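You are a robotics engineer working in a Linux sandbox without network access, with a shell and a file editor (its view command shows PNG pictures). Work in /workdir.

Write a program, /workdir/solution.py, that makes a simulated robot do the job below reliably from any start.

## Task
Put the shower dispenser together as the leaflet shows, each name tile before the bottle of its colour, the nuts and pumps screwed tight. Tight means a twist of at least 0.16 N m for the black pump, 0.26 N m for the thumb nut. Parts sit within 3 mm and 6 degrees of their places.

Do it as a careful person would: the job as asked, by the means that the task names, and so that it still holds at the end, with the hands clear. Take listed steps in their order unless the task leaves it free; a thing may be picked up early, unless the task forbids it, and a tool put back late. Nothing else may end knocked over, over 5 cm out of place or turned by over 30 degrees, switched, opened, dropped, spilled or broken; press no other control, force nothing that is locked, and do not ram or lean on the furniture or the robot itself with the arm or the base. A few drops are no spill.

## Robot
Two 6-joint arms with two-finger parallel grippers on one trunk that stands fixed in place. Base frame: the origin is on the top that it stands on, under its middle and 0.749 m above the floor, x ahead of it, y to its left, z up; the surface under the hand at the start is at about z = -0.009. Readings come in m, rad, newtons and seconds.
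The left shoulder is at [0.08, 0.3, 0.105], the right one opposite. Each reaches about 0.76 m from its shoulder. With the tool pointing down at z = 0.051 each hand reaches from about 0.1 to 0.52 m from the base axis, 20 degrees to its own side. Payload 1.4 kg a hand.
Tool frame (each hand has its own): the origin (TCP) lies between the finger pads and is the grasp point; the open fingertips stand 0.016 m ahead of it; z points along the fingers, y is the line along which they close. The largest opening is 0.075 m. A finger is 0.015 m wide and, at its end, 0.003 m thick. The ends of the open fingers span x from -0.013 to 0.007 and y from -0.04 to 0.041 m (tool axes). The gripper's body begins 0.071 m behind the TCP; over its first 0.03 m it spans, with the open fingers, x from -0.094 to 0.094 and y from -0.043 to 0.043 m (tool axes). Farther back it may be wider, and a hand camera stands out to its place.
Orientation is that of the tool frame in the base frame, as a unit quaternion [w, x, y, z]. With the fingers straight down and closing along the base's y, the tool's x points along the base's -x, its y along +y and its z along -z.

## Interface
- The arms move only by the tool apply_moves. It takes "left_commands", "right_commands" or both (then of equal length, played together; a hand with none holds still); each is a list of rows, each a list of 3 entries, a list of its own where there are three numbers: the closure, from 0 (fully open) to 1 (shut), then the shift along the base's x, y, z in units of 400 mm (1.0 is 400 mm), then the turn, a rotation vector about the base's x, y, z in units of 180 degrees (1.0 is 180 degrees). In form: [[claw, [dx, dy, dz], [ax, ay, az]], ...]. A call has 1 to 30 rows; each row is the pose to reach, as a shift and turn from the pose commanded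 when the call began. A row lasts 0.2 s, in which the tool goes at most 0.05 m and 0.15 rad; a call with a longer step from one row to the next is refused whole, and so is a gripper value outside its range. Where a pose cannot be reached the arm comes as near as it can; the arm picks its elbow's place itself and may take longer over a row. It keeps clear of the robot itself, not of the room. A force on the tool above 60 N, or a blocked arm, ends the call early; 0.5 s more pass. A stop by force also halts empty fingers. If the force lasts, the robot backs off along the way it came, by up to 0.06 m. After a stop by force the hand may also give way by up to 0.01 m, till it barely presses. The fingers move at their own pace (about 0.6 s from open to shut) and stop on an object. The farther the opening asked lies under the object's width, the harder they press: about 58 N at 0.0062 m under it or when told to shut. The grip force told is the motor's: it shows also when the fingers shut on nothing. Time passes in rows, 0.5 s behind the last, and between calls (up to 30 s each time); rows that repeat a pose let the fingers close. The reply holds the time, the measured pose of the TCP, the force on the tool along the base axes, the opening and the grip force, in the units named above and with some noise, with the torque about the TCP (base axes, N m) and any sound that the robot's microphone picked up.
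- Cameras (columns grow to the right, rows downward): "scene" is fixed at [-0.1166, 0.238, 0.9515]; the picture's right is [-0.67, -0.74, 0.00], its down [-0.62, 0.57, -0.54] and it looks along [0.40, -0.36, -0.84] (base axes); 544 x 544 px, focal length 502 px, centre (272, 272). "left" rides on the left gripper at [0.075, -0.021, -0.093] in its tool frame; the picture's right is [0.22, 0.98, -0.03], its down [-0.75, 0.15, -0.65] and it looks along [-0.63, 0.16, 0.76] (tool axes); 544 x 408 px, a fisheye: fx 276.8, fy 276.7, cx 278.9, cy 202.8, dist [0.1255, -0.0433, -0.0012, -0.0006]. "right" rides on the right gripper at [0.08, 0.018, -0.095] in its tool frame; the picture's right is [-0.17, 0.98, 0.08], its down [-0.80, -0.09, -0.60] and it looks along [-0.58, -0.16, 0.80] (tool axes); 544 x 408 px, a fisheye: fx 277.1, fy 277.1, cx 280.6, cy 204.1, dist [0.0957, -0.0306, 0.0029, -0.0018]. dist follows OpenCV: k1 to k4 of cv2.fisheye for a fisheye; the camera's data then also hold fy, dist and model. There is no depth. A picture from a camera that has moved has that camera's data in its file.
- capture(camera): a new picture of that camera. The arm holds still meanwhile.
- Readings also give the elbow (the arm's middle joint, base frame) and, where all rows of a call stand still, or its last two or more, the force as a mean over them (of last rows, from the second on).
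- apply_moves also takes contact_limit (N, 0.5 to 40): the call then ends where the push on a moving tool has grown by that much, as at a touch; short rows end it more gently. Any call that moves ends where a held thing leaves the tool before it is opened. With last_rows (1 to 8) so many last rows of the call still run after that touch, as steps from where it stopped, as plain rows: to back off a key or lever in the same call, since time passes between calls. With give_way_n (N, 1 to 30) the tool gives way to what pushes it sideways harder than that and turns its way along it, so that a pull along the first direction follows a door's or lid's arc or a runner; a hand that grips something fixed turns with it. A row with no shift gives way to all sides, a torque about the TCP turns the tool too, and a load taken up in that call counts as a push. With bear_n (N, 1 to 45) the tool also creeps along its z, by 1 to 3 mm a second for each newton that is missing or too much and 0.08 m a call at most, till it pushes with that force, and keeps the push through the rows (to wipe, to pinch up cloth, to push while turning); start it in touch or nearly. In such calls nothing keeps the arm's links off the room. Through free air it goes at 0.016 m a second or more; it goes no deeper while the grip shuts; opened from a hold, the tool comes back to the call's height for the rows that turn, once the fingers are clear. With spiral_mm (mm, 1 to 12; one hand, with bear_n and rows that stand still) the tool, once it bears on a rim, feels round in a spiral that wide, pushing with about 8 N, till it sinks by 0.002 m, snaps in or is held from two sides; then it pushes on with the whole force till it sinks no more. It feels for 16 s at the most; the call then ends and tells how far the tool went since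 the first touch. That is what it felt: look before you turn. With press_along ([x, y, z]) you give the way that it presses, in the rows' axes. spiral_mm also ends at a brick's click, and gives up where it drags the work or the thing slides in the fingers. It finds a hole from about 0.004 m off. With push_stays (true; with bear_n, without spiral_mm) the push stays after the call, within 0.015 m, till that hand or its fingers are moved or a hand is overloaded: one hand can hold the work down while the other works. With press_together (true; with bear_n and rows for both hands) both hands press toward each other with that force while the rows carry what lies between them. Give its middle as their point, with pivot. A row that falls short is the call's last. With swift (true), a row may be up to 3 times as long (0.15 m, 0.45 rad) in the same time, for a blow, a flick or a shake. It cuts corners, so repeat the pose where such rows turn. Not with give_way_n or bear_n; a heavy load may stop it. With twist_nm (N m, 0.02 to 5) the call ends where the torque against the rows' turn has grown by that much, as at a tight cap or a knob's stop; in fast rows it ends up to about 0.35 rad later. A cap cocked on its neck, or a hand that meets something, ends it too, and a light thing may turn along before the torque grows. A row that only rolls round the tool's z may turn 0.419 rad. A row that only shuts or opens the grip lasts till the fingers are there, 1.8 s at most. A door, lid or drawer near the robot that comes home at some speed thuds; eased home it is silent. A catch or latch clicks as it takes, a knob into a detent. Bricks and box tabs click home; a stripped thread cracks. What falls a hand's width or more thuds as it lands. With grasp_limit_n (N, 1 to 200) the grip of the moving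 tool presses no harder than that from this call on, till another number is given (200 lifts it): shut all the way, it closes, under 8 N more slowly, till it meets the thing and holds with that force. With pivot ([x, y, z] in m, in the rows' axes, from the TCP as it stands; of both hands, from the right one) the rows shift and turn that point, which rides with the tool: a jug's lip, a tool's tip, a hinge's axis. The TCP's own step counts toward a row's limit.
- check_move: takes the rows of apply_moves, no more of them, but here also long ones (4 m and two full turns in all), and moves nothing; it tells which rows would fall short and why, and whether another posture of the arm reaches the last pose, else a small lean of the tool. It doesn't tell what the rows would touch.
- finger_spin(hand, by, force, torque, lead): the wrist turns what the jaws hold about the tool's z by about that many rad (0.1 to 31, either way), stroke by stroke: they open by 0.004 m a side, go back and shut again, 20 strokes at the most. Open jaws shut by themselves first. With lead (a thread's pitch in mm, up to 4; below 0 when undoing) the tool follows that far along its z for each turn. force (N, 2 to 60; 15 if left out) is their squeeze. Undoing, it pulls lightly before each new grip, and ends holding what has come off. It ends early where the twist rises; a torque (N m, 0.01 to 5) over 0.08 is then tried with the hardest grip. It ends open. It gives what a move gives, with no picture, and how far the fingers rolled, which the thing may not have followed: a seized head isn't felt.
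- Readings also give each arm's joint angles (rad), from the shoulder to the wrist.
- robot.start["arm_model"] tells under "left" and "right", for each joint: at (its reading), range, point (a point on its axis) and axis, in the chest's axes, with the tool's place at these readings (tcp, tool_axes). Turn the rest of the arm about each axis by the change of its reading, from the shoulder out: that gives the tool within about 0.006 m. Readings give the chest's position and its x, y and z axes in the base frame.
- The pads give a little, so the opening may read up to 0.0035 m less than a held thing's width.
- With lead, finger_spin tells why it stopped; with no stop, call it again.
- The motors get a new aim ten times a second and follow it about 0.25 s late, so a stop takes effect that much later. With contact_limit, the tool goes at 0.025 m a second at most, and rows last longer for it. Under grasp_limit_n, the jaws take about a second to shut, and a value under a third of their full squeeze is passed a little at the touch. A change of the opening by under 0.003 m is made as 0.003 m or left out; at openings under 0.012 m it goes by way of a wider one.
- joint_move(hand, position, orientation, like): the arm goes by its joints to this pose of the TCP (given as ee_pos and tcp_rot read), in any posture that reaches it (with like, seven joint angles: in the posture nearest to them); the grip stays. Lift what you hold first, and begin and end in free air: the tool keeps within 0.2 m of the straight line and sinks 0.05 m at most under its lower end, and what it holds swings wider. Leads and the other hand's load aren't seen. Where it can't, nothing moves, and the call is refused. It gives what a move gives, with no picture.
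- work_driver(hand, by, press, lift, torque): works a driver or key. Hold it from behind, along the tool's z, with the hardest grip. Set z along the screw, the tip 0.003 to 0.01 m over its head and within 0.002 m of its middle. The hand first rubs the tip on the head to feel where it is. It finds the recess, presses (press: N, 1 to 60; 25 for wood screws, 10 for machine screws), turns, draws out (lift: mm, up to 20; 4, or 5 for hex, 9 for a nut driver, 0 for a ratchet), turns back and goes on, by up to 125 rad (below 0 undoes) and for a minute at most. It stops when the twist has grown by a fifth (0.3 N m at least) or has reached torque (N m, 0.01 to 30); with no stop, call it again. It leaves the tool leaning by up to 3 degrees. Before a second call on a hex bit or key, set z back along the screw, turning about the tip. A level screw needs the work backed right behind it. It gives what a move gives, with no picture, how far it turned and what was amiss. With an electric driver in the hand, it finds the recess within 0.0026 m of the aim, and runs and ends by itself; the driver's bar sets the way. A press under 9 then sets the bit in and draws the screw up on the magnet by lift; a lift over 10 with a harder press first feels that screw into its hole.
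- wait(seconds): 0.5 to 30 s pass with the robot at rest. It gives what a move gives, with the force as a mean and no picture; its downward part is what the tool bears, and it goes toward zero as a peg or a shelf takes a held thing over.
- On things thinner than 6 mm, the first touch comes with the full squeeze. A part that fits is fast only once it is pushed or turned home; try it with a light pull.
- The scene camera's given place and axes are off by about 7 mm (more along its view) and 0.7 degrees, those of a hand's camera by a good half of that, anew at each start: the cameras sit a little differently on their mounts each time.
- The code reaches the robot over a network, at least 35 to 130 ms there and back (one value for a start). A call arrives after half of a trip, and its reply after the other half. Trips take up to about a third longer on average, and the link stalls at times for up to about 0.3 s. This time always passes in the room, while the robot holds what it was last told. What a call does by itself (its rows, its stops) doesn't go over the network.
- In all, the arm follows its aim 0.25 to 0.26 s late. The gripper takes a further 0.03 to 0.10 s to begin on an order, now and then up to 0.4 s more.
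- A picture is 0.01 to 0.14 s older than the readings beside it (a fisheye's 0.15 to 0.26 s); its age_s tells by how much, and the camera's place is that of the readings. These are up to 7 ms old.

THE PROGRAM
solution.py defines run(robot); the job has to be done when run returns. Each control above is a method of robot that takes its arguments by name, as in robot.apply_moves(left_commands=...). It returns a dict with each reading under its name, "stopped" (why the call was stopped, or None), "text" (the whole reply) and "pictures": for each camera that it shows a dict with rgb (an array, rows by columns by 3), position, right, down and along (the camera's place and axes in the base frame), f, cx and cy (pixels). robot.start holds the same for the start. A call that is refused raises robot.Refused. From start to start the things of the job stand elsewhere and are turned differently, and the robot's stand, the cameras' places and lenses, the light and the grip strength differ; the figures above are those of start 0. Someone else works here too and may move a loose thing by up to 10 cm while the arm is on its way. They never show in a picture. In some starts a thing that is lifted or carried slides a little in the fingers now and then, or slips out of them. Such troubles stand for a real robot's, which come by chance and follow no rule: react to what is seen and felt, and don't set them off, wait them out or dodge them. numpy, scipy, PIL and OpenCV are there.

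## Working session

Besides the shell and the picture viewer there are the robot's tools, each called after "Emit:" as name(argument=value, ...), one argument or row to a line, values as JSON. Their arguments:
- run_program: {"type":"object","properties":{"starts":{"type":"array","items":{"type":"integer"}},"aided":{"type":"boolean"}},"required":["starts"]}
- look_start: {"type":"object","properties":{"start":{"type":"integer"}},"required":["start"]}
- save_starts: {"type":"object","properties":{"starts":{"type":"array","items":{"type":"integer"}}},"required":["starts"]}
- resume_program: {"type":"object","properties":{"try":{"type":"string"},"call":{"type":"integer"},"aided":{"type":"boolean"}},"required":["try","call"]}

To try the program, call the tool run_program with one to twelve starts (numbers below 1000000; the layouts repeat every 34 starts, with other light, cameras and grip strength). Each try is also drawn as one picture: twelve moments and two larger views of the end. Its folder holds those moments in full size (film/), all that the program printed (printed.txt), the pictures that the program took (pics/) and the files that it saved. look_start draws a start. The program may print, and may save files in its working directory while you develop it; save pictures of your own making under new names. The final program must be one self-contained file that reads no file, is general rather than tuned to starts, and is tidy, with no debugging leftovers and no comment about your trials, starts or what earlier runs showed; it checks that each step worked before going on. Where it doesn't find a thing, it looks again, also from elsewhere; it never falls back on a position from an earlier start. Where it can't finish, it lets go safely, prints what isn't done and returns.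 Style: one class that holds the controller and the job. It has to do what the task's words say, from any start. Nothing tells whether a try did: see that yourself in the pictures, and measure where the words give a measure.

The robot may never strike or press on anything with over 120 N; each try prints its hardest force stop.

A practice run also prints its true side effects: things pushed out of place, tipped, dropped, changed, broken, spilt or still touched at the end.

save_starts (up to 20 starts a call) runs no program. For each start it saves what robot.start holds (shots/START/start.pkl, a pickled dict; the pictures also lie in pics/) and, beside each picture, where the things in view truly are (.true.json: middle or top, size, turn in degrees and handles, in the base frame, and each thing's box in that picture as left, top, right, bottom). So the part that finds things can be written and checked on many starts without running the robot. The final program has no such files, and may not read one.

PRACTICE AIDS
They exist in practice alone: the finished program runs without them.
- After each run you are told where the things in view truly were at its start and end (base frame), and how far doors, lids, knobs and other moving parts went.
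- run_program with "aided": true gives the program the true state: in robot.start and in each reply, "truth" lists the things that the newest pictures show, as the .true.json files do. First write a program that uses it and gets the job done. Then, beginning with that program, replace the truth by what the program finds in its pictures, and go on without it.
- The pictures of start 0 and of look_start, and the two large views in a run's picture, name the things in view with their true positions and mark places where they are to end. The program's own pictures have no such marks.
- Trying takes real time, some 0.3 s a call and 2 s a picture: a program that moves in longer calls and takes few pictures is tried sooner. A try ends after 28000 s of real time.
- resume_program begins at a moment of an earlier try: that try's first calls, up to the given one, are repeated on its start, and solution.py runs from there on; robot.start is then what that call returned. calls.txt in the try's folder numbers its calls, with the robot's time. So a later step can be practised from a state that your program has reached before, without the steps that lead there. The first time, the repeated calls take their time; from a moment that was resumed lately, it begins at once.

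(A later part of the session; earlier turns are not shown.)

```bash
cd /workdir && cat src/00_geometry.py src/10_arm.py src/20_shapes.py src/25_parts.py
```

```text
"""Assemble the shower dispenser with two soft arms and their hand cameras.

The arms first look over the table and calibrate their joints and cameras on its
pattern. Parts are found and followed by fitting their outlines to the pictures.
Each part is then taken, carried and fitted in the order of the leaflet: bottles,
locking bar, thumb nuts, pumps, name tiles.

Poses are 4 x 4 matrices in the base frame, with z counted from the table's top;
units are m, rad, N and s.
"""
import functools
import itertools
import math
from types import SimpleNamespace as Record

import cv2
import numpy as np
from scipy.sparse.csgraph import dijkstra
from scipy.spatial.transform import Rotation

X, Y, Z = np.eye(3)
DEG = np.pi / 180


# ---------------------------------------------------------------- geometry

def length(v):
    return np.sqrt(np.sum(np.square(v), axis=-1))


def unit(v):
    return v / (length(v)[..., None] + 1e-12)


def dot(a, b):
    return np.sum(a * b, axis=-1)


def shift(x=0.0, y=0.0, z=0.0):
    """Translation; the arguments may be arrays."""
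    offset = np.stack(np.broadcast_arrays(x, y, z), -1)
    pose = np.tile(np.eye(4), offset.shape[:-1] + (1, 1))
    pose[..., :3, 3] = offset
    return pose


def turn(axis, angle):
    """Rotation about the axis "x", "y" or "z"; the angle may be an array."""
    i, j = {"x": (1, 2), "y": (2, 0), "z": (0, 1)}[axis]
    pose = np.tile(np.eye(4), np.shape(angle) + (1, 1))
    pose[..., i, i] = pose[..., j, j] = np.cos(angle)
    pose[..., j, i] = np.sin(angle)
    pose[..., i, j] = -np.sin(angle)
    return pose


def invert(pose):
    return np.linalg.inv(pose)


def apply(pose, points):
    """Points (n x 3) carried by one pose or by a stack of poses."""
    return points @ pose[..., :3, :3].swapaxes(-1, -2) + pose[..., None, :3, 3]


def nudge(pose, step):
    """The pose shifted by step[:3] and turned about its origin by step[3:]."""
    result = pose.copy()
    result[:3, 3] += step[:3]
    result[:3, :3] = Rotation.from_rotvec(step[3:]).as_matrix() @ pose[:3, :3]
    return result


def gap(start, end):
    """The step for nudge that leads from one pose to another."""
    spin = Rotation.from_matrix(end[:3, :3] @ start[:3, :3].T).as_rotvec()
    return np.r_[end[:3, 3] - start[:3, 3], spin]


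def between(start, end, step):
    """Poses on the straight way from start (left out) to end, step (m) or 5 * step (rad) apart at most."""
    whole = gap(start, end)
    count = int(max(length(whole[:3]), length(whole[3:]) / 5) / step) + 1
    return np.array([nudge(start, whole * (n + 1) / count) for n in range(count)])


def yaw_of(pose):
    return np.arctan2(pose[1, 0], pose[0, 0])


def grid(*axes):
    """Every combination of the given values, one flat array for each axis."""
    return [a.ravel() for a in np.meshgrid(*axes, indexing="ij")]


def shortest_way(roads, is_open):
    """The nodes on the shortest way from node 0 to node 1 by open roads, given their lengths; None if none is found."""
    is_open = functools.cache(lambda a, b, test=is_open: test([a, b]))
    for _ in range(150):
        onward = dijkstra(roads, indices=1, return_predecessors=True)[1]
        way = [0, onward[0]]
        while way[-1] > 1:
            way.append(onward[way[-1]])
        if way[-1] != 1:
            break
        blocked = [(a, b) for a, b in zip(way, way[1:]) if not is_open(a, b)]
        if not blocked:
            return way
        for a, b in blocked:
            roads[a, b] = roads[b, a] = 0
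    return None
# ---------------------------------------------------------------- the arms
# Joint angles q: swing, shoulder, elbow, wrist pitch, wrist yaw, roll.
# side is 1 for the left arm and -1 for the right one.

UPPER_ARM, FOREARM, WRIST, ELBOW_BEND = 0.264, 0.2522, 0.074, 0.2402
TCP_FROM_WRIST = np.array([0.044, 0.0, 0.1663])
JOINT_LOW = np.array([-2.58, -1.53, 0.3, -1.535, -1.5, -2.055])
JOINT_HIGH = np.array([2.58, 2.05, 3.05, 1.535, 1.5, 2.055])
# The widest opening of the fingers, and by how much they open wider than what they take.
FULL_OPENING, SPARE = 0.075, 0.012
# How far a joint's command must lead it to overcome its friction.
DEAD_BAND = np.array([0.6, 1.2, 1.05, 1.35, 1.0, 0.95]) * DEG
STIFFNESS = np.array([80, 80, 80, 40, 10, 10])
JOINT_SETS = np.array(list(itertools.product((0, 1), repeat=6))[1:])
# Expected value and spread of what is calibrated: six joint offsets, four flexes under weight and
# three plays; the camera's shift and turn on its mount; the shift and turn of the arm's base.
JOINT_TRIMS, CAMERA_TRIMS, BASE_TRIMS = np.s_[:13], np.s_[13:19], np.s_[19:]
TRIM_MEAN = np.r_[np.zeros(6), np.array([0.035, 0.03, 0.19, 0.18, 0.09, 0.05, 0.18]) * DEG,
                  np.zeros(6), 0, 0, 0.005, 0, -DEG, 0]
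TRIM_SPREAD = np.r_[np.array([0.4, 0.5, 1, 1.7, 1.5, 2.5, 0.015, 0.02, 0.05, 0.07, 0.04, 0.06, 0.1]) * DEG,
                    0.005, 0.003, 0.005, np.full(3, 0.25 * DEG), 0.01, 0.004, 0.006, np.array([0.2, 0.4, 0.1]) * DEG]


def linkage(base, q):
    """A point on each joint's axis, these axes, and the tool's pose."""
    swing, shoulder, elbow, pitch, yaw, roll = np.moveaxis(np.asarray(q, float), -1, 0)
    plane = base @ turn("z", swing)
    out, across, up, origin = np.moveaxis(plane[..., :3, :], -1, 0)
    points = [origin, origin + 0.02 * out]
    for size, angle in ((UPPER_ARM, shoulder), (FOREARM, shoulder + elbow - ELBOW_BEND),
                        (WRIST, shoulder + elbow + pitch)):
        points.append(points[-1] + size * (np.sin(angle)[..., None] * out + np.cos(angle)[..., None] * up))
    wrist = plane @ turn("y", shoulder + elbow + pitch)
    tool = wrist @ turn("x", yaw) @ turn("z", roll)
    tool[..., :3, 3] = points[-1] + tool[..., :3, :3] @ TCP_FROM_WRIST
    axes = [up, across, across, across, wrist[..., :3, 0], tool[..., :3, 2]]
    return np.stack(points + points[-1:], -2), np.stack(axes, -2), tool


def tool_pose(base, q):
    return linkage(base, q)[2]


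def joint_angles(base, tool):
    """Inverse kinematics, elbow up; NaN where the pose is too far away."""
    tool = invert(base) @ tool
    wrist = tool[..., :3, 3] - tool[..., :3, :3] @ TCP_FROM_WRIST
    swing = np.arctan2(wrist[..., 1], wrist[..., 0])
    local = turn("z", -swing) @ tool
    slope = np.arctan2(local[..., 0, 2], local[..., 2, 2]) % (2 * np.pi)
    out = length(wrist[..., :2]) - 0.02 - WRIST * np.sin(slope)
    up = wrist[..., 2] - WRIST * np.cos(slope)
    cosine = (out ** 2 + up ** 2 - UPPER_ARM ** 2 - FOREARM ** 2) / (2 * UPPER_ARM * FOREARM)
    bend = np.arccos(np.where(np.abs(cosine) <= 1, cosine, np.nan))
    shoulder = np.arctan2(out, up) - np.arctan2(FOREARM * np.sin(bend), UPPER_ARM + FOREARM * cosine)
    return np.stack([swing, shoulder, bend + ELBOW_BEND, slope - shoulder - bend - ELBOW_BEND,
                     -np.arcsin(np.clip(local[..., 1, 2], -1, 1)),
                     np.arctan2(local[..., 1, 0], local[..., 1, 1])], -1)


def jacobian(base, q, point):
    """Shift (rows 0-2) and turn (rows 3-5) of a point of the hand for each joint."""
    points, axes, _ = linkage(base, q)
    return np.r_[np.cross(axes, point - points).T, axes.T]


def error_terms(q, heading):
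    """Matrix from the joint trims to the true joint angles less the readings."""
    points, axes, tool = linkage(shift(), q)
    masses = np.array([1.47, 0.98, 0.47, 0.4, 0.7])
    centres = np.array([points[1:3].mean(0), points[2:4].mean(0), points[4], points[4] + 0.036 * tool[:3, 2],
                        points[4] + tool[:3, :3] @ [0.005, 0, 0.07]])
    levers = dot(np.cross(axes, Z), centres[:, None] - points)
    load = 9.81 * masses @ np.tril(levers, 1)
    play = np.diag([-heading, 0, 0, np.tanh(load[3] / 0.1), np.tanh(load[4] / 0.1), 0])
    return np.c_[np.eye(6), np.diag(load)[:, 1:5], play[:, [0, 3, 4]]]


def finger_balls(opening):
    """Balls (x, y, z, radius) that fill the two fingers, in the tool frame."""
    rows = ((0.014, 0.002, (-0.008, -0.002, 0.004)), (0.007, 0.0025, (-0.013, -0.005, 0.003)),
            (-0.002, 0.0035, (-0.02, -0.009, 0.002)), (-0.012, 0.0045, (-0.028, -0.014, 0.001)),
            (-0.024, 0.007, (-0.037, -0.019, -0.001)), (-0.038, 0.01, (-0.048, -0.026, -0.003)),
            (-0.056, 0.014, (-0.07, -0.05, -0.028, -0.006)), (-0.068, 0.009, (-0.092,)))
    return np.array([(x, sign * (opening / 2 + radius), z, radius)
                     for sign in (1, -1) for z, radius, places in rows for x in places])


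def hand_balls(side, opening):
    """Balls that fill the fingers, the gripper's body and its camera."""
    plate = [(x, y, -0.084, 0.014) for x in (-0.083, -0.058, -0.033, -0.008) for y in (-0.03, 0, 0.03)]
    motor = [(-0.044, 0, z, 0.033) for z in (-0.11, -0.14, -0.175)]
    stalk = [(x, -0.2 * x * side, -0.122, 0.012) for x in (0, 0.025, 0.05)]
    return np.r_[finger_balls(opening), plate, motor, stalk, [(0.087, -0.017 * side, -0.108, 0.024)]]


def carry(poses, balls):
    """The balls, once for each pose."""
    return np.dstack([apply(poses, balls[:, :3]), np.tile(balls[:, 3], (len(poses), 1))])


def link_balls(points, axes):
    """Balls that fill the arm from the shoulder to the wrist, in the base frame."""
    shoulder, elbow, knuckle, wrist = (points[..., i, :] for i in range(1, 5))
    crown = elbow + 0.06 * unit(np.cross(knuckle - elbow, axes[..., 1, :]))
    centres = ([shoulder + k * (elbow - shoulder) for k in (0.3, 0.53, 0.76, 1)]
               + [crown + k * (knuckle - crown) for k in (0.15, 0.36, 0.57, 0.78, 1)]
               + [wrist + 0.07 * unit(np.cross(wrist - knuckle, axes[..., 1, :]))])
    centres = np.stack(centres, -2)
    radii = np.array([0.042, 0.042, 0.042, 0.055, 0.055, 0.04, 0.04, 0.04, 0.045, 0.042])
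    return np.concatenate([centres, np.broadcast_to(radii[:, None], centres.shape[:-1] + (1,))], -1)


def subdivide(path, step):
    """The joint path, less its start, in steps of at most step (m) and 3 * step (rad) of the tool."""
    steps = []
    for start, end in zip(path, path[1:]):
        poses = tool_pose(shift(), np.linspace(start, end, 9))
        change = np.diff(poses, axis=0)
        fastest = max(length(change[:, :3, 3]).max(), length(length(change[:, :3, :3])).max() / 18 ** 0.5)
        steps.extend(np.linspace(start, end, int(8.2 * fastest / step) + 2)[1:])
    return np.array(steps)
# ---------------------------------------------------------------- shapes
# A piece is a pair (solids, edges).
# A solid is a row: centre, half sizes, 1 for a cylinder along z or 0 for a box.
# An edge sample is a row: point, tangent (anticlockwise round its face), normal of
# its face, normal of the face beyond, rounding radius, and the colour weights by
# which the inside stands out from the outside (zero if that isn't known).

ANY, DARK, LIGHT, YELLOW = (0, 0, 0), (-0.58, -0.58, -0.58), (0.58, 0.58, 0.58), (0.7, 0.35, -1.05)


def edge_rows(points, tangent, face, beyond, rounding, contrast):
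    columns = [np.broadcast_to(c, points.shape) for c in (points, tangent, face, beyond)]
    return np.c_[np.hstack(columns), np.full(len(points), rounding), np.broadcast_to(contrast, points.shape)]


def line(start, end, face, beyond, step, rounding=0.0, contrast=ANY):
    start, end = np.asarray(start, float), np.asarray(end, float)
    count = max(1, round(length(end - start) / step))
    points = start + (np.arange(count)[:, None] + 0.5) / count * (end - start)
    return edge_rows(points, unit(end - start), face, beyond, rounding, contrast)


def rim(centre, radius, facing=1, contrast=DARK, flat=True, count=16):
    """A circle that faces up or down: a hole in a face (flat) or a cylinder's end."""
    radial = turn("z", np.arange(count) * 2 * np.pi / count)[:, :3, 0]
    points, face, tangent = centre + radius * radial, facing * Z, np.cross(facing * Z, radial)
    edges = edge_rows(points, tangent, face, face if flat else radial, 0, contrast)
    if not flat:
        edges = np.r_[edges, edge_rows(points, -tangent, radial, face, 0, contrast)]
    return np.zeros((0, 7)), edges


def recess(centre, size_x, size_y, step, contrast=DARK):
    """The rim of a rectangular recess in a face that looks up."""
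    corners = centre + np.array([(1, 1, 0), (-1, 1, 0), (-1, -1, 0), (1, -1, 0)]) * [size_x / 2, size_y / 2, 0]
    return np.zeros((0, 7)), np.vstack([line(corners[i - 1], corners[i], Z, Z, step, 0, contrast) for i in range(4)])


def box(centre, size, step, rounding=0.0, contrast=ANY):
    half = np.array(size) / 2
    edges = []
    for face, beyond in itertools.permutations([X, Y, Z, -X, -Y, -Z], 2):
        along = np.cross(face, beyond) * (half - rounding)
        if along.any():
            middle = centre + (face + beyond) * (half - rounding)
            edges.append(line(middle - along, middle + along, face, beyond, step, rounding, contrast))
    return np.array([[*centre, *half, 0]]), np.vstack(edges)


def cylinder(x, y, bottom, top, radius, step, contrast=ANY, ends=(1, -1), count=16):
    low, high = np.array([x, y, bottom]), np.array([x, y, top])
    edges = [line(a, b, 0 * Z, 0 * Z, step, radius, contrast) for a, b in ((low, high), (high, low))]
    edges += [rim(high if end > 0 else low, radius, end, contrast, False, count)[1] for end in ends]
    return np.array([[*(low + high) / 2, radius, radius, (top - bottom) / 2, 1]]), np.vstack(edges)


def make_shape(pieces, scale=1.0):
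    solids, edges = (np.vstack(rows) for rows in zip(*pieces))
    solids[:, :6] *= scale
    edges[:, [0, 1, 2, 12]] *= scale
    low, high = (solids[:, :3] - solids[:, 3:6]).min(0), (solids[:, :3] + solids[:, 3:6]).max(0)
    return Record(solids=solids, edges=edges, low=low, high=high, centre=(low + high) / 2,
                  radius=length(high - low) / 2)


def moved(shape, offset):
    """The shape as a piece of a larger one."""
    return shape.solids + np.r_[offset, np.zeros(4)], shape.edges + np.r_[offset, np.zeros(13)]


def centre_of(thing):
    return thing.pose[:3, :3] @ thing.shape.centre + thing.pose[:3, 3]


def corners_of(thing):
    """The eight corners of each of the thing's solids."""
    signs = np.array(grid(*[(-1, 1)] * 3)).T
    return apply(thing.pose, thing.shape.solids[:, None, :3] + signs * thing.shape.solids[:, None, 3:6])


def distance_to(solids, points):
    """Signed distance of points from the solids."""
    nearest = np.full(len(points), np.inf)
    for solid in solids:
        outside = np.abs(points - solid[:3]) - solid[3:6]
        if solid[6]:
            outside = np.c_[length(points[:, :2] - solid[:2]) - solid[3], outside[:, 2]]
        nearest = np.minimum(nearest, length(np.maximum(outside, 0)) + np.minimum(outside.max(1), 0))
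    return nearest


def clearance(balls, thing):
    """For each row of balls (x, y, z, radius), its distance from the thing, if that is under 0.04."""
    shape, distance = thing.shape, np.full(balls.shape[:2], 0.04)
    local = (balls[..., :3] - thing.pose[:3, 3]) @ thing.pose[:3, :3]
    outside = np.abs(local - shape.centre) - (shape.high - shape.centre)
    near = np.maximum(np.maximum(outside[..., 0], outside[..., 1]), outside[..., 2]) < balls[..., 3] + 0.04
    if near.any():
        distance[near] = distance_to(shape.solids, local[near]) - balls[near, 3]
    return distance.min(1)


def hidden_by(shape, pose, eye, points, margin):
    """Which points the shape, grown by the margin, hides from the eye."""
    origin = (eye - pose[:3, 3]) @ pose[:3, :3] - shape.solids[:, :3]
    ray = ((points - eye) @ pose[:3, :3] + 1e-9)[:, None]
    half = np.maximum(shape.solids[:, 3:6] + margin, 1e-4)
    middle, spread = -origin / ray, np.abs(half / ray)
    enter, leave = (middle - spread).max(-1), (middle + spread).min(-1)
    square = dot(ray[..., :2], ray[..., :2])
    middle = -dot(ray[..., :2], origin[:, :2]) / square
    spread = middle ** 2 - (dot(origin[:, :2], origin[:, :2]) - half[:, 0] ** 2) / square
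    spread = np.where(shape.solids[:, 6] > 0, np.sqrt(np.maximum(spread, 0)), np.inf)
    enter, leave = np.maximum(enter, middle - spread), np.minimum(leave, middle + spread)
    reached = np.minimum(leave, enter + 5 * max(margin, 0) / length(ray))
    return ((enter < leave) & (leave > 0) & (reached < 1)).any(1)
# ---------------------------------------------------------------- the dispenser
# Nominal sizes; one common scale is measured on the stand. The stand's x runs from
# left to right, its y from the name tiles to the bottles. A part's origin is the
# middle of its underside (for a pump, of its collar's).

PITCH, ROW_Y, SLOT_Y, POST_X = 0.075, 0.016, -0.04, 0.13
FLOOR_Z, PLATE_Z, POST_Z, STUD_Z = 0.008, 0.028, 0.114, 0.13
BODY_Z, NECK_Z, BAR_Z, NUT_Z, COLLAR_Z, TUBE_Z, TILE_Z = 0.105, 0.132, 0.006, 0.015, 0.019, -0.085, 0.034
TABLE_SIZE, LEAFLET_SIZE, LEAFLET_SLOPE = (1.3, 0.85), (0.42, 0.3), 60 * DEG
PLACES = (-PITCH, 0, PITCH)
# The range of turns in which a thing's front faces the robot.
FACING = (-165 * DEG, -15 * DEG)
# Where step 2 shows the three bottles, in parts of the leaflet's half width and of its height.
LEAFLET_BOTTLES = np.array([(-0.32, 0.685, 0), (-0.228, 0.675, 0), (-0.135, 0.665, 0)])
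# For each kind of thing: how many there are, and what share of its outline must be seen.
STOCK = {"stand": (1, 0.55), "pump holder": (1, 0.2), "tile holder": (1, 0.35), "bar": (1, 0.56),
         "bottle": (3, 0.42), "tile": (3, 0.35), "pump": (3, 0.38), "nut": (2, 0.33)}

# Where the parts come to rest in the stand, in the order of the leaflet.
SEATS = {"bottle": [(x, ROW_Y, FLOOR_Z) for x in PLACES], "bar": [(0, ROW_Y, POST_Z)],
         "nut": [(x, ROW_Y, 0.1266) for x in (-POST_X, POST_X)], "pump": [(x, ROW_Y, 0.13) for x in (0, -PITCH, PITCH)],
         "tile": [(x, SLOT_Y, 0.016) for x in PLACES]}
THREADS = {"nut": Record(turns=6.9, travel=0.0066, torque=0.26), "pump": Record(turns=1.7, travel=0.005, torque=0.16)}


def pieces_of(kind):
    if kind == "stand":
        pieces = [box((0, 0, PLATE_Z / 2), (0.3, 0.11, PLATE_Z), 0.009)]
        for x in PLACES:
            pieces += [recess((x, ROW_Y, PLATE_Z), 0.0497, 0.0497, 0.0085),
                       recess((x, SLOT_Y, PLATE_Z), 0.0475, 0.0074, 0.008)]
        for x in (-POST_X, POST_X):
            pieces += [cylinder(x, ROW_Y, PLATE_Z, POST_Z, 0.007, 0.01, ends=()),
                       cylinder(x, ROW_Y, POST_Z, STUD_Z, 0.003, 0.005, ends=())]
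        return pieces
    if kind == "bottle":
        return [box((0, 0, BODY_Z / 2), (0.0475, 0.0475, BODY_Z), 0.0062, 0.0035),
                cylinder(0, 0, BODY_Z, NECK_Z, 0.0108, 0.0052, ends=()), rim(NECK_Z * Z, 0.0075)]
    if kind == "bar":
        return ([box((0, 0, BAR_Z / 2), (0.29, 0.038, BAR_Z), 0.009)]
                + [rim((x, 0, BAR_Z), 0.0128, contrast=ANY) for x in PLACES]
                + [rim((x, 0, BAR_Z), 0.004, count=8) for x in (-POST_X, POST_X)])
    if kind == "nut":
        return [cylinder(0, 0, 0.0035, NUT_Z, 0.013, 0.004, YELLOW, count=32), rim(NUT_Z * Z, 0.003, count=10),
                cylinder(0, 0, 0, 0.0035, 0.008, 0.004, YELLOW, (-1,))]
    if kind == "pump":
        return [cylinder(0, 0, 0, COLLAR_Z, 0.0155, 0.004, DARK), cylinder(0, 0, 0.033, 0.046, 0.01, 0.004, DARK),
                cylinder(0, 0, COLLAR_Z, 0.033, 0.0045, 0.014, ends=()),
                cylinder(0, 0, TUBE_Z, 0, 0.0022, 0.005, ANY, (-1,), 6),
                box((0.019, 0, 0.04), (0.022, 0.007, 0.007), 0.005, 0.002, DARK)]
    if kind == "tile":
        return [box((0, 0, TILE_Z / 2), (0.046, 0.006, TILE_Z), 0.003)]
    if kind == "tile holder":
        return [box((0, 0, 0.008), (0.22, 0.05, 0.016), 0.008, contrast=YELLOW)]
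    if kind == "pump holder":
        return [box(centre, size, 0.01, contrast=YELLOW) for centre, size in (
            ((0, 0, 0.004), (0.21, 0.08, 0.008)), ((0, 0, 0.095), (0.21, 0.05, 0.01)),
            ((-0.1, 0, 0.05), (0.01, 0.05, 0.1)), ((0.1, 0, 0.05), (0.01, 0.05, 0.1)))]
    if kind == "bar rest":
        return [box((x, 0, 0.006), (0.02, 0.05, 0.012), 1) for x in (-0.09, 0.09)]
    if kind == "table":
        return [(box((0, 0, -0.02), TABLE_SIZE + (0.04,), 1)[0], recess(0 * Z, *TABLE_SIZE, 0.02, ANY)[1])]
    if kind == "walls":
        return [box(centre, (2, 2, 2), 9) for centre in ((-1.8, 0, 0), (1.75, 0, 0), (0, 1.42, 0))]
    behind = box((0, LEAFLET_SIZE[1] / 2, -0.05), LEAFLET_SIZE + (0.1,), 1)[0]
    return [(behind, recess((0, LEAFLET_SIZE[1] / 2, 0), *LEAFLET_SIZE, 0.01, LIGHT)[1])]


def rests_of(kind, scale):
    """The ways in which a thing may lie on the table, the usual one first."""
    return {
        "bottle": [shift(), shift(z=0.024 * scale) @ turn("y", 90 * DEG)],
        "bar": [shift(z=0.012 * scale), shift()],
        "nut": [shift(), shift(z=0.013 * scale) @ turn("y", 90 * DEG)],
        "pump": [shift(z=0.018 * scale) @ turn("y", -98 * DEG)],
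        "tile": [shift(z=0.003 * scale) @ turn("x", 90 * DEG), shift()],
        "pump holder": [shift(), shift(z=0.105 * scale) @ turn("y", 90 * DEG)],
    }.get(kind, [shift()])


def make_thing(kind, pose, scale=1.0, pieces=None):
    """A thing in the room. Once it is fitted, seat is its pose in the stand's frame."""
    return Record(kind=kind, pose=pose, shape=make_shape(pieces or pieces_of(kind), scale), seat=None,
                  inspected=False, failures=0, turned=0.0, tight=kind not in THREADS)


def hand_of(arm):
    """The gripper, as a thing that hides others."""
    fingers = [box((x, sign * (arm.opening + thick) / 2, z), (0.012 - 2 * x, thick, size), 1) for sign in (1, -1)
               for x, z, thick, size in ((-0.006, 0.008, 0.006, 0.018), (-0.017, -0.014, 0.012, 0.028))]
    return make_thing("robot", arm.tool, pieces=fingers + [box((-0.04, 0, -0.13), (0.092, 0.08, 0.204), 1),
                                                           box((0.05, 0, -0.115), (0.12, 0.07, 0.05), 1)])


def robot_fixtures(arms):
    """The scene camera's pole and the arms' feet."""
    ends = [cylinder(x, 0, bottom, top, radius, 1) for x, bottom, top, radius in (
        (0, 0, 0.065, 0.058), (0, 0, 0.12, 0.044), (-0.155, 0.52, 1, 0.07))]
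    foot = [box((0, 0, -0.1), (0.08, 0.204, 0.03), 1), cylinder(0, 0, -0.1, 0.03, 0.05, 1)]
    return [make_thing("robot", shift(), pieces=ends),
            make_thing("robot", shift(z=0.105) @ turn("y", -0.346), pieces=[cylinder(0, 0, 0, 0.46, 0.027, 1)]),
            *(make_thing("robot", arm.base, pieces=foot) for arm in arms)]
```

```bash
cd /workdir && cat src/30_vision.py src/35_calibration.py src/40_finding.py src/45_grips.py
```

```text
# ---------------------------------------------------------------- pictures

def make_view(picture):
    """A picture with its lens and its camera's pose as the robot reads it."""
    pose = shift(*picture["position"])
    left, _, right = np.linalg.svd(np.c_[picture["right"], picture["down"], picture["along"]])
    pose[:3, :3] = left @ right
    return Record(rgb=cv2.GaussianBlur(np.asarray(picture["rgb"], np.uint8), (0, 0), 0.6), pose=pose,
                  focal=np.array([picture["f"], picture["fy"]]),
                  centre=np.array([picture["cx"], picture["cy"]]), bend=np.r_[picture["dist"][::-1], 1])


def project(view, points):
    local = (points - view.pose[:3, 3]) @ view.pose[:3, :3]
    aside = length(local[..., :2]) + 1e-12
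    angle = np.arctan2(aside, local[..., 2])
    radius = angle * np.polyval(view.bend, np.minimum(angle ** 2, 2))
    return local[..., :2] * (radius / aside)[..., None] * view.focal + view.centre


def sample(image, pixels, mode=cv2.INTER_LINEAR):
    """The image at an array of pixel positions; zero outside it."""
    if not pixels.size:
        return np.zeros(pixels.shape[:-1] + image.shape[2:], image.dtype)
    values = cv2.remap(image, pixels.astype(np.float32).reshape(len(pixels), -1, 2), None, mode)
    return values.reshape(pixels.shape[:-1] + image.shape[2:])


def free_mask(view):
    """Non-zero where the picture shows neither the hand nor its own border."""
    mask = np.zeros(view.rgb.shape[:2], np.uint8)
    mask[3:-3, 3:-3] = 1
    rows, columns = np.indices(mask.shape)
    mask[np.hypot(columns - view.centre[0], rows - view.centre[1]) > 1.1 * view.focal[0]] = 0
    tool, opening = view.pose @ invert(view.arm.camera), view.opening
    sections = ((0.016, -0.006, 0.003), (-0.012, -0.03, 0.008), (-0.06, -0.075, 0.028), (-0.08, -0.075, 0.028))
    hulls = [[(x, sign * (opening / 2 + y), z) for z, back, thick in pair for x in (back, 0.0055) for y in (0, thick)]
             for sign in (1, -1) for pair in zip(sections, sections[1:])]
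    hulls.append(list(itertools.product((-0.1, 0.005), (-0.06, 0, 0.06), (-0.06, -0.2))))
    for hull in hulls:
        outline = cv2.convexHull(project(view, apply(tool, np.array(hull))).round().astype(np.int32))
        cv2.fillConvexPoly(mask, outline, 0)
    return cv2.erode(mask, np.ones((5, 5), np.uint8))


def in_sight(view, points, blockers=()):
    """Which points the view shows, given things that may hide them."""
    seen = sample(view.free, project(view, points), cv2.INTER_NEAREST) > 0
    if seen.any() and len(blockers):
        eye, middle = view.pose[:3, 3], points[seen].mean(0)
        centres = np.array([centre_of(thing) for thing in blockers]) - eye
        along = np.clip(centres @ unit(middle - eye), 0, length(middle - eye))
        aside = length(centres - along[:, None] * unit(middle - eye)) - length(points[seen] - middle).max()
        for thing, distance in zip(blockers, aside):
            if distance < thing.shape.radius:
                seen[seen] = ~hidden_by(thing.shape, thing.pose, eye, points[seen], 0.001)
    return seen


def outline(view, shape, pose, blockers=()):
    """The shape's visible edge points, their outward normals in the picture and their contrasts."""
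    eye = (view.pose[:3, 3] - pose[:3, 3]) @ pose[:3, :3]
    points, tangent, face, beyond, rounding, contrast = np.split(shape.edges, [3, 6, 9, 12, 13], 1)
    toward = unit(eye - points)
    outward = np.cross(tangent, toward)
    crease = (dot(beyond, toward) > 0) & (dot(beyond, face) < 0.5)
    seen = (dot(face, toward) >= 0) & (length(outward) > 0.3) & ~(crease & (rounding[:, 0] > 0))
    seen &= ~(crease & ((dot(beyond, toward) > dot(face, toward)) | contrast.any(1)))
    outward = unit(outward)
    local = points + rounding * outward
    world = apply(pose, local)
    seen[seen] = in_sight(view, world[seen], blockers)
    seen[seen] = ~hidden_by(shape, pose, view.pose[:3, 3], world[seen], -0.0018)
    pixels = project(view, world[seen])
    along = unit(project(view, apply(pose, local[seen] + 1e-4 * tangent[seen])) - pixels)
    return Record(view=view, points=local[seen], pixels=pixels, along=along,
                  normals=along[:, ::-1] * [-1, 1], contrast=contrast[seen], index=np.flatnonzero(seen))


def edge_strength(trace, offsets):
    """For each edge point, how much the picture looks like that edge at offsets along its normal."""
    steps = np.r_[offsets[0] - 1, offsets[0] - 0.5, offsets, offsets[-1] + 0.5, offsets[-1] + 1]
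    pixels = trace.pixels[:, None] + steps[:, None] * trace.normals[:, None]
    lanes = np.array([sample(trace.view.rgb, pixels + k * trace.along[:, None]) for k in (-1.5, 0, 1.5)], np.float32)
    lanes /= lanes.mean((0, 2), keepdims=True) + 20
    profile = lanes.mean(0)
    across = profile[:, :-4] - profile[:, 4:]
    lengthwise = length(lanes[0] - lanes[2])[:, 2:-2] / 1.5
    strength = np.where(trace.contrast.any(1)[:, None], dot(across, trace.contrast[:, None]), length(across))
    free = sample(trace.view.free, pixels[:, 2:-2], cv2.INTER_NEAREST)
    return np.maximum(strength - lengthwise, 0) * free


def edge_candidates(trace, reach, keep=3):
    """Offsets (px) and weights of the best few edges near each edge point."""
    offsets = np.arange(-np.ceil(reach), np.ceil(reach) + 0.1, 0.5)
    strength = edge_strength(trace, offsets)
    before, at, after = strength[:, :-2], strength[:, 1:-1], strength[:, 2:]
    peaks = np.where((at > before) & (at >= after) & (np.minimum(before, after) > 0), at, 0)
    places = offsets[1:-1] + 0.25 * (after - before) / np.maximum(2 * at - before - after, 1e-6) * (peaks > 0)
    best = np.argsort(-peaks, 1)[:, :keep]
    peaks = np.take_along_axis(peaks, best, 1)
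    weights = peaks ** 2 / (peaks ** 2 + 0.06 ** 2) * np.sqrt(peaks / (peaks[:, :1] + 1e-9))
    return np.take_along_axis(places, best, 1), weights


def agreement(trace):
    """For each edge point, from 0 to 1, how well an edge in the picture bears it out."""
    places, weights = edge_candidates(trace, 3)
    return (weights * np.exp(-(places / 1.3) ** 2)).max(1)


def fit_outline(views, shape, pose, spread, reaches, blockers=(), growth=0.0):
    """Move the shape until its outline lies on edges of the pictures.

    spread (6 x n) spans the likely steps from the given pose, and growth is the likely
    change in size; reaches (m) says how far to look for edges in each round. Gives the
    pose, the factor in size, the number of edge points in sight and the share found.
    """
    spread = np.block([[spread, np.zeros((6, 1))], [np.zeros(spread.shape[1]), growth]])
    moved = np.zeros(spread.shape[1])
    start, pieces = pose, [(shape.solids, shape.edges)]
    for reach in reaches:
        traces = [t for t in (outline(v, shape, pose, blockers) for v in views) if len(t.points) > 3]
        if not traces:
            break
        for trace in traces:
            world = apply(pose, trace.points)
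            span = max(2.0, reach * trace.view.focal[0] / length(world - trace.view.pose[:3, 3]).mean())
            trace.places, trace.weights = edge_candidates(trace, span)
            slope = dot(project(trace.view, world + 1e-4 * np.eye(3)[:, None]) - trace.pixels, trace.normals).T / 1e-4
            lever = world - pose[:3, 3]
            trace.slope = np.c_[slope, np.cross(lever, slope), dot(lever, slope)] @ spread
            trace.span = np.full((len(world), 1), span)
        slope, places, weights, span = (np.vstack([getattr(t, name) for t in traces])
                                        for name in ("slope", "places", "weights", "span"))
        step = np.zeros_like(moved)
        for share in (0.7, 0.5, 0.35, 0.25, 0.25):
            width = np.maximum(share * span, 0.7)
            pull = weights * np.exp(-0.5 * ((places - (slope @ step)[:, None]) / width) ** 2)
            pull /= (pull.sum(1, keepdims=True) + 0.3) * width ** 2
            step = np.linalg.solve(slope.T @ (slope * pull.sum(1)[:, None]) + np.eye(len(step)),
                                   slope.T @ dot(pull, places) - moved)
        moved += step
        pose, shape = nudge(start, spread[:6] @ moved), make_shape(pieces, 1 + spread[6] @ moved)
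    found = np.concatenate([agreement(outline(v, shape, pose, blockers)) for v in views] + [[]])
    return Record(pose=pose, factor=1 + spread[6] @ moved, count=len(found), share=found.sum() / (len(found) + 5))
# ---------------------------------------------------------------- calibration

CELL = 0.002
MAP_X, MAP_Y = np.arange(-0.2, 0.8, CELL), np.arange(-0.92, 0.92, CELL)


def map_pixels(view, height):
    """Where each cell of the table map, raised to the given height, lies in the picture."""
    x, y = np.meshgrid(MAP_X[::4] + 1.5 * CELL, MAP_Y[::4] + 1.5 * CELL, indexing="ij")
    points = np.stack([x, y, np.full_like(x, height)], -1)
    ray = view.pose[:3, 3] - points
    layers = np.dstack([project(view, points), length(ray) / ray[..., 2]]).astype(np.float32)
    layers = cv2.resize(layers, (len(MAP_Y), len(MAP_X)))
    pixels = np.ascontiguousarray(layers[..., :2])
    return pixels, sample(view.free, pixels, cv2.INTER_NEAREST) * (layers[..., 2] < 2.2)


def table_pattern(view):
    """The faint pattern of the table as seen from above, and where a whole patch of it shows."""
    pixels, seen = map_pixels(view, 0)
    grey = sample(np.log(cv2.cvtColor(view.rgb, cv2.COLOR_RGB2GRAY).astype(np.float32) + 8), pixels)
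    detail = cv2.GaussianBlur(grey, (0, 0), 0.7) - cv2.GaussianBlur(grey, (0, 0), 3)
    usable = cv2.erode(seen * (np.abs(detail) < 0.11), np.ones((27, 27), np.uint8))
    return np.clip(128 + 1000 * detail, 0, 255).astype(np.uint8), usable[::12, ::12].copy()


def patch_offset(patch, window):
    """How far from the window's middle the patch fits, or None if that isn't clear."""
    scores = cv2.matchTemplate(window, patch, cv2.TM_CCOEFF_NORMED)
    _, best, _, (column, row) = cv2.minMaxLoc(scores)
    near = scores[row - 1:row + 2, column - 1:column + 2]
    if best < 0.7 or near.shape != (3, 3):
        return None
    mixed = (near[0, 2] + near[2, 0] - near[0, 0] - near[2, 2]) / 4
    sharpness = np.array([[3 * best - near[:, 1].sum(), mixed], [mixed, 3 * best - near[1].sum()]])
    if np.linalg.eigvalsh(sharpness)[0] < 0.04:
        return None
    fine = np.linalg.solve(sharpness, [near[2, 1] - near[0, 1], near[1, 2] - near[1, 0]]) / 2
    return fine + [row, column] - len(scores) // 2


def match_table(views, reach):
    """Rows of two view numbers and the rays by which both see one spot of the table."""
    patterns, usable = zip(*(table_pattern(view) for view in views))
    usable = np.array(usable)
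    eyes = np.array([view.pose[:3, 3] for view in views])
    matches = []
    for i, j in np.argwhere(usable[:, 4:-4, 4:-4].sum(0) > 1) + 4:
        spot = np.array([MAP_X[12 * i], MAP_Y[12 * j], 0])
        first, *others = sorted(np.flatnonzero(usable[:, i, j]), key=lambda n: length(eyes[n] - spot))
        patch, window = (np.s_[12 * i - r:12 * i + r + 1, 12 * j - r:12 * j + r + 1] for r in (12, 12 + reach))
        for other in others:
            offset = patch_offset(patterns[first][patch], patterns[other][window])
            if offset is not None:
                matches.append(np.r_[first, other, unit(spot - eyes[first]) @ views[first].pose[:3, :3],
                                     unit(spot + np.r_[CELL * offset, 0] - eyes[other]) @ views[other].pose[:3, :3]])
    return np.array(matches).reshape(-1, 8)


def match_equations(poses, matches, tolerance):
    """Normal equations of the matches for a shift and turn of each camera."""
    first, second = matches[:, :2].T.astype(int)
    ray, seen = (np.einsum("nij,nj->ni", poses[n, :3, :3], r)
                 for n, r in ((first, matches[:, 2:5]), (second, matches[:, 5:])))
    ray /= ray[:, 2:]
    lever = -ray * poses[first, 2, 3:]
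    baseline = poses[first, :3, 3] - poses[second, :3, 3]
    aside = unit(np.cross(seen, baseline))
    axes = np.stack([aside, np.cross(seen, aside)], 1)
    expected = unit(baseline + lever)[:, None]
    miss = dot(axes, expected)
    by_spot = (axes - miss[..., None] * expected) / length(baseline + lever)[:, None, None]
    by_eye = by_spot - dot(by_spot, ray[:, None])[..., None] * Z
    rows = np.concatenate([by_eye, np.cross(lever[:, None], by_eye), -by_spot, np.cross(axes, seen[:, None]),
                           miss[..., None]], -1)
    rows *= (1 / tolerance / (2 + np.cumsum(miss ** 2, 1) / tolerance ** 2))[..., None]
    size = 6 * len(poses) + 1
    index = np.c_[6 * first[:, None] + np.arange(6), 6 * second[:, None] + np.arange(6), np.full(len(first), size - 1)]
    normal = np.bincount((index[:, :, None] * size + index[:, None]).ravel(),
                         (rows.swapaxes(1, 2) @ rows).ravel(), size ** 2).reshape(size, size)
    return normal[:-1, :-1], normal[:-1, -1]


def set_trim(arm, trim):
    arm.trim = trim
    arm.base = nudge(arm.stated_base, trim[BASE_TRIMS])
    arm.camera = nudge(arm.stated_camera, trim[CAMERA_TRIMS])


def read_joints(reply, name, side):
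    swing, shoulder, _, elbow, pitch, yaw, roll = reply[name + "_joint angles"]
    return np.array([-side * swing, shoulder, elbow, pitch, side * (np.pi / 2 - yaw), -side * roll])


def make_arm(start, name, side):
    base = shift(0.06, 0.3 * side, 0.105)
    reading = read_joints(start, name, side)
    arm = Record(name=name, side=side, stated_base=base, reading=reading, command=reading, heading=0.0, closure=0.0,
                 stated_camera=invert(tool_pose(base, reading)) @ make_view(start["pictures"][name]).pose,
                 part=None, grasp=None, width=0.0)
    set_trim(arm, TRIM_MEAN)
    return arm


def calibrate(arms, views, reaches):
    """Set the arms' trims and the views' poses so that all views agree on the table's pattern."""
    count = 6 * len(views)
    mean = np.r_[np.zeros(count), TRIM_MEAN, TRIM_MEAN]
    spread = np.r_[np.full(count, 0.07 * DEG), TRIM_SPREAD, TRIM_SPREAD]
    trims = dict(zip((arm.name for arm in arms), np.arange(count, len(mean)).reshape(2, -1)))
    state = np.r_[mean[:count], arms[0].trim, arms[1].trim]
    for reach in reaches:
        matches = match_table(views, reach)
        for tolerance in np.geomspace(0.002 * reach, 0.001 + 0.0001 * reach, 6 + reach // 5):
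            effect = np.zeros((count, len(state)))
            for arm in arms:
                set_trim(arm, state[trims[arm.name]])
            for n, view in enumerate(views):
                arm, own = view.arm, np.s_[6 * n:6 * n + 6]
                q = view.reading + view.terms @ arm.trim[JOINT_TRIMS] + state[own]
                tool = tool_pose(arm.base, q)
                view.pose = tool @ arm.camera
                by_base = np.eye(6)
                by_base[:3, 3:] = np.cross(view.pose[:3, 3] - arm.base[:3, 3], np.eye(3))
                effect[own, own] = jacobian(arm.base, q, view.pose[:3, 3])
                effect[own, trims[arm.name]] = np.c_[effect[own, own] @ view.terms,
                                                     np.kron(np.eye(2), tool[:3, :3]), by_base]
            normal, slope = match_equations(np.array([view.pose for view in views]), matches, tolerance)
            state = state - np.linalg.solve(effect.T @ normal @ effect + np.diag(spread ** -2),
                                            effect.T @ slope + (state - mean) / spread ** 2)
        for view in views:
            view.free = free_mask(view)
    return len(matches)
# ---------------------------------------------------------------- finding things

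def flat(across, turning, up=0.0005, tipping=0.0):
    """Spread of a pose for fit_outline."""
    return np.diag([across, across, up, tipping, tipping, turning])


def paint(mask, points, value):
    """Fill the points' hull in a mask of the table map."""
    cells = (points[:, 1::-1] - [MAP_Y[0], MAP_X[0]]) / CELL
    cv2.fillConvexPoly(mask, cv2.convexHull(cells.astype(np.int32)), value)


def bare_area(table, things):
    """A mask of the map: the table less what stands on it."""
    area = np.full((len(MAP_X), len(MAP_Y)), table is None, np.uint8)
    if table:
        paint(area, corners_of(table)[0], 1)
    for corners in itertools.chain(*map(corners_of, things)):
        if corners[:, 2].min() < 0.02 and corners[:, 2].max() > 0.0135:
            paint(area, corners, 0)
    return cv2.erode(area, np.ones((5, 5), np.uint8))


def mosaic_slopes(views, height, blockers):
    """Colour gradients along x and y of all views laid over each other at the given height."""
    total = np.zeros((len(MAP_X), len(MAP_Y), 3), np.float32)
    count = np.zeros(total.shape[:2], np.float32)
    solids = [corners for thing in blockers for corners in corners_of(thing) if corners[:, 2].max() > height + 0.02]
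    for view in views:
        pixels, seen = map_pixels(view, height)
        eye = view.pose[:3, 3]
        for corners in solids:
            drop = np.clip(eye[2] - corners[:, 2:], 0.05, eye[2] - height)
            paint(seen, eye + (corners - eye) * (eye[2] - height) / drop, 0)
        detail = np.log(view.rgb + np.float32(15))
        detail -= cv2.blur(detail, (31, 31))
        cv2.accumulate(sample(detail, pixels), total, seen)
        count += seen
    total /= count[..., None] + 1
    return [cv2.Sobel(total, -1, dx, 1 - dx, scale=0.25) for dx in (0, 1)]


def plan_view(shape, rest):
    """Height of the resting shape's main outline from above, and its points, directions and contrasts."""
    above = Record(pose=shift(0.01, 0.02, 20) @ turn("x", np.pi), focal=1, centre=1, bend=[1], free=np.ones((3, 3)))
    trace = outline(above, shape, rest)
    points = apply(rest, trace.points)
    level = np.abs(points[:, 2] - points[:, 2:]) < 0.009
    chosen = np.flatnonzero(level[level.sum(1).argmax()])
    chosen = chosen[np.linspace(0, len(chosen) - 1, min(len(chosen), 60)).astype(int)]
    directions = np.arctan2(-trace.normals[chosen, 1], trace.normals[chosen, 0])
    return points[chosen, 2].mean(), points[chosen], directions, trace.contrast[chosen]


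def likely_poses(views, shape, rest, yaws, area, blockers, count):
    """The poses on the table, within the area (a mask of the map), that fit the pictures best."""
    height, points, directions, contrasts = plan_view(shape, rest)
    along_x, along_y = mosaic_slopes(views, height, blockers)
    rows, columns = np.nonzero(area)
    top, bottom, left, right = rows.min(), rows.max() + 1, columns.min(), columns.max() + 1
    pad = int(length(points).max() / CELL) + 2

    @functools.cache
    def response(sector, contrast):
        cosine, sine = math.cos(sector * np.pi / 8), math.sin(sector * np.pi / 8)
        across, along = cosine * along_x + sine * along_y, cosine * along_y - sine * along_x
        if any(contrast):
            across, along = (cv2.transform(slope, -np.array([contrast])) for slope in (across, along))
        else:
            across, along = (np.sqrt(cv2.transform(slope ** 2, np.ones((1, 3)))) for slope in (across, along))
        strength = cv2.dilate(np.maximum(across - np.abs(along), 0), None) ** 2
        return np.pad((255 * strength / (strength + 0.07 ** 2)).astype(np.uint8), pad)

    best = np.zeros((bottom - top, right - left), np.float32)
    best_yaw = np.zeros_like(best)
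    sides = (directions * 2 / np.pi).round().astype(int) % 4
    for yaw in np.arange(*yaws, 2.5 / pad):
        cells = (apply(turn("z", yaw), points)[:, :2] / CELL).round().astype(int) + pad
        sectors = ((directions + yaw) * 8 / np.pi).round() % np.where(contrasts.any(1), 16, 8)
        sums = [np.full(best.shape, 1 + 40 * n, np.uint16) for n in np.bincount(sides)]
        for (i, j), side, sector, contrast in zip(cells, sides, sectors, contrasts):
            sums[side] += response(sector, tuple(contrast))[top + i:bottom + i, left + j:right + j]
        score = np.prod(sums, 0, np.float32)
        best_yaw[score > best] = yaw
        np.maximum(best, score, out=best)
    best *= area[top:bottom, left:right]
    poses = []
    for _ in range(count):
        j, i = cv2.minMaxLoc(best)[3]
        poses.append(shift(MAP_X[top + i], MAP_Y[left + j]) @ turn("z", float(best_yaw[i, j])) @ rest)
        cv2.circle(best, (j, i), 10, 0, -1)
    return poses


def best_views(views, thing, blockers, count=7):
    """The views that show most of the thing from nearby."""
    points = apply(thing.pose, thing.shape.edges[::9, :3])
    worth = [in_sight(v, points, blockers).mean() / length(v.pose[:3, 3] - centre_of(thing)) for v in views]
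    return [views[n] for n in np.argsort(worth)[::-1][:count] if worth[n]]


def fit_leaflet(views, table, blockers):
    """The best fit of the leaflet, which stands in the far half of the table."""
    guesses = [make_thing("leaflet", table.pose @ shift(x, y, 0.007) @ turn("x", LEAFLET_SLOPE))
               for x, y in zip(*grid(np.linspace(-0.18, 0.18, 7), (0.1, 0.15, 0.2, 0.25)))]
    return max((fit_outline(best_views(views, guess, blockers), guess.shape, guess.pose, flat(0.04, 0.15, 0.002, 0.005),
                            (0.06, 0.04, 0.03, 0.02, 0.01, 0.006), blockers, 0.05) for guess in guesses),
               key=lambda fit: fit.share)


def best_roll(views, thing, blockers):
    """The thing's pose, turned about its own axis to where it fits the views best."""
    poses = thing.pose @ turn("z", np.arange(0, 360, 12) * DEG)
    return max(poses, key=lambda pose: sum((agreement(outline(v, thing.shape, pose, blockers)) - 0.25).sum()
                                           for v in views))


def redness_at(views, points, blockers):
    """A number that is high for orange, near zero for cream and low for teal."""
    seen = np.vstack([sample(v.rgb, project(v, points))[in_sight(v, points, blockers)] for v in views]) + 3.0
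    return np.median(np.log(seen[:, 0] / seen[:, 1])) if len(seen) else 0.0


def redness_of(views, thing, blockers):
    points = thing.shape.centre + np.array([(-0.4, 0, 0.2), (0, 0, 0.25), (0.4, 0, 0.2)]) * thing.shape.high
    return redness_at(views, apply(thing.pose, points), blockers)


def colour_order(views, leaflet, blockers):
    """For teal, cream and orange, the place (0 to 2 from the left) that step 2 of the leaflet gives it."""
    spots = apply(leaflet.pose, LEAFLET_BOTTLES * leaflet.shape.high)
    return np.argsort([redness_at(views, spot[None], blockers) for spot in spots])
# ---------------------------------------------------------------- grips
# turns: the ways round its axis (deg) in which the part is the same to the fingers.
# holds: the height of the point held, the part's width there, how far out on the fingers it lies, and its cost.
# leans: of the tool against the part's axis (deg), the best one first; above zero the camera is on top.
# back: how far the open hand stands off. lever: how far from its axis the part has to fit.
# mouths: where it may stick on the way down: the height over its seat, its play, and how widely it may be rubbed.

LIFT = 0.025
GRIPS = {
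    "bottle": Record(turns=range(0, 360, 90),
                     holds=((0.09, 0.0475, 0, 0), (0.07, 0.0475, 0, 0), (0.05, 0.0475, 0, 0.5)),
                     leans=(0, -85, -70, -55, -40, -30, -20, -10, 15, 30, 45, 60, 80),
                     back=0.055, weight=2.0, lever=0.024, mouths=((0.02, 0.001, 0.005),)),
    "bar": Record(turns=(0, 180), holds=((0.006, 0.038, 0.008, 0), (0.006, 0.038, 0.0115, 2)),
                  leans=(0, -40, -30, -20, -10, 10, 20, 30, 40),
                  back=0.035, weight=1.5, lever=0.09, mouths=((0.026, 0.001, 0.005), (0.016, 0.001, 0.006))),
    "nut": Record(turns=range(0, 360, 15), holds=((0.0105, 0.026, 0.008, 0), (0.0125, 0.026, 0.008, 0.5)),
                  leans=(0, -50, -40, -30, -20, -10, 10, 20, 35, 50),
                  back=0.035, weight=0.3, lever=0.004, mouths=((0.0034, 0.001, 0.0045),)),
    "pump": Record(turns=range(0, 360, 12),
                   holds=((0.011, 0.031, 0.007, 0), (0.014, 0.031, 0.01, 0.7), (0.04, 0.02, 0.009, 8),
                          (-0.03, 0.0044, 0.008, 4), (-0.07, 0.0044, 0.008, 5)),
                   leans=(-60, -130, -115, -100, -84, -72, -48, -36, 36, 48, 60, 72, 84, 100, 115, 130),
                   back=0.04, weight=0.2, lever=0.004, mouths=((0.095, 0.005, 0), (0.01, 0.002, 0.009))),
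    "tile": Record(turns=(90, 270),
                   holds=((0.026, 0.046, 0.007, 0), (0.03, 0.046, 0.009, 0.5), (0.027, 0.046, 0.0138, 2)),
                   leans=(-35, -85, -75, -60, -45, -25, -15, 0, 15, 35, 45, 55, 70, 85),
                   back=0.035, weight=0.1, lever=0.03, mouths=((0.012, 0.0008, 0.004),)),
}


def grips_of(part, scale):
    """The ways (hold and lean x turn) to hold the part: the tool's poses in its frame, the widths and the costs."""
    spec, solids = GRIPS[part.kind], part.shape.solids
    ways = np.array([(*hold, lean * DEG) for hold in spec.holds for lean in spec.leans]) * [scale, scale, 1, 1, 1]
    height, width, out, cost, lean = ways.T[..., None]
    poses = shift(z=height) @ turn("z", np.array(spec.turns) * DEG) @ turn("y", np.pi + lean) @ shift(0.002, 0, -out)
    out_of_sight = 60 * np.maximum(-height * np.sin(lean) - 0.025, 0)
    costs = np.tile(cost + out_of_sight + (np.abs(lean) - np.abs(lean[0])) ** 2, len(spec.turns))
    for row, tools, (level, size, *_) in zip(costs, poses, ways):
        untouched = solids[(solids[:, 0] != 0) | (np.abs(solids[:, 2] - level) > solids[:, 5] + 1e-6)]
        for bodies, opening, margin in ((solids, size + SPARE, 0.003), (untouched, size, 0.0048 * scale)):
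            balls = carry(tools, hand_balls(0, opening)).reshape(-1, 4)
            free = distance_to(bodies, balls[:, :3]) - balls[:, 3]
            row[free.reshape(len(row), -1).min(1) < margin] = np.inf
    return poses, np.broadcast_to(width, costs.shape), costs


def rise_of(part, scale):
    """How far over its seat the part is lined up."""
    return GRIPS[part.kind].mouths[0][0] * scale + 0.011
```

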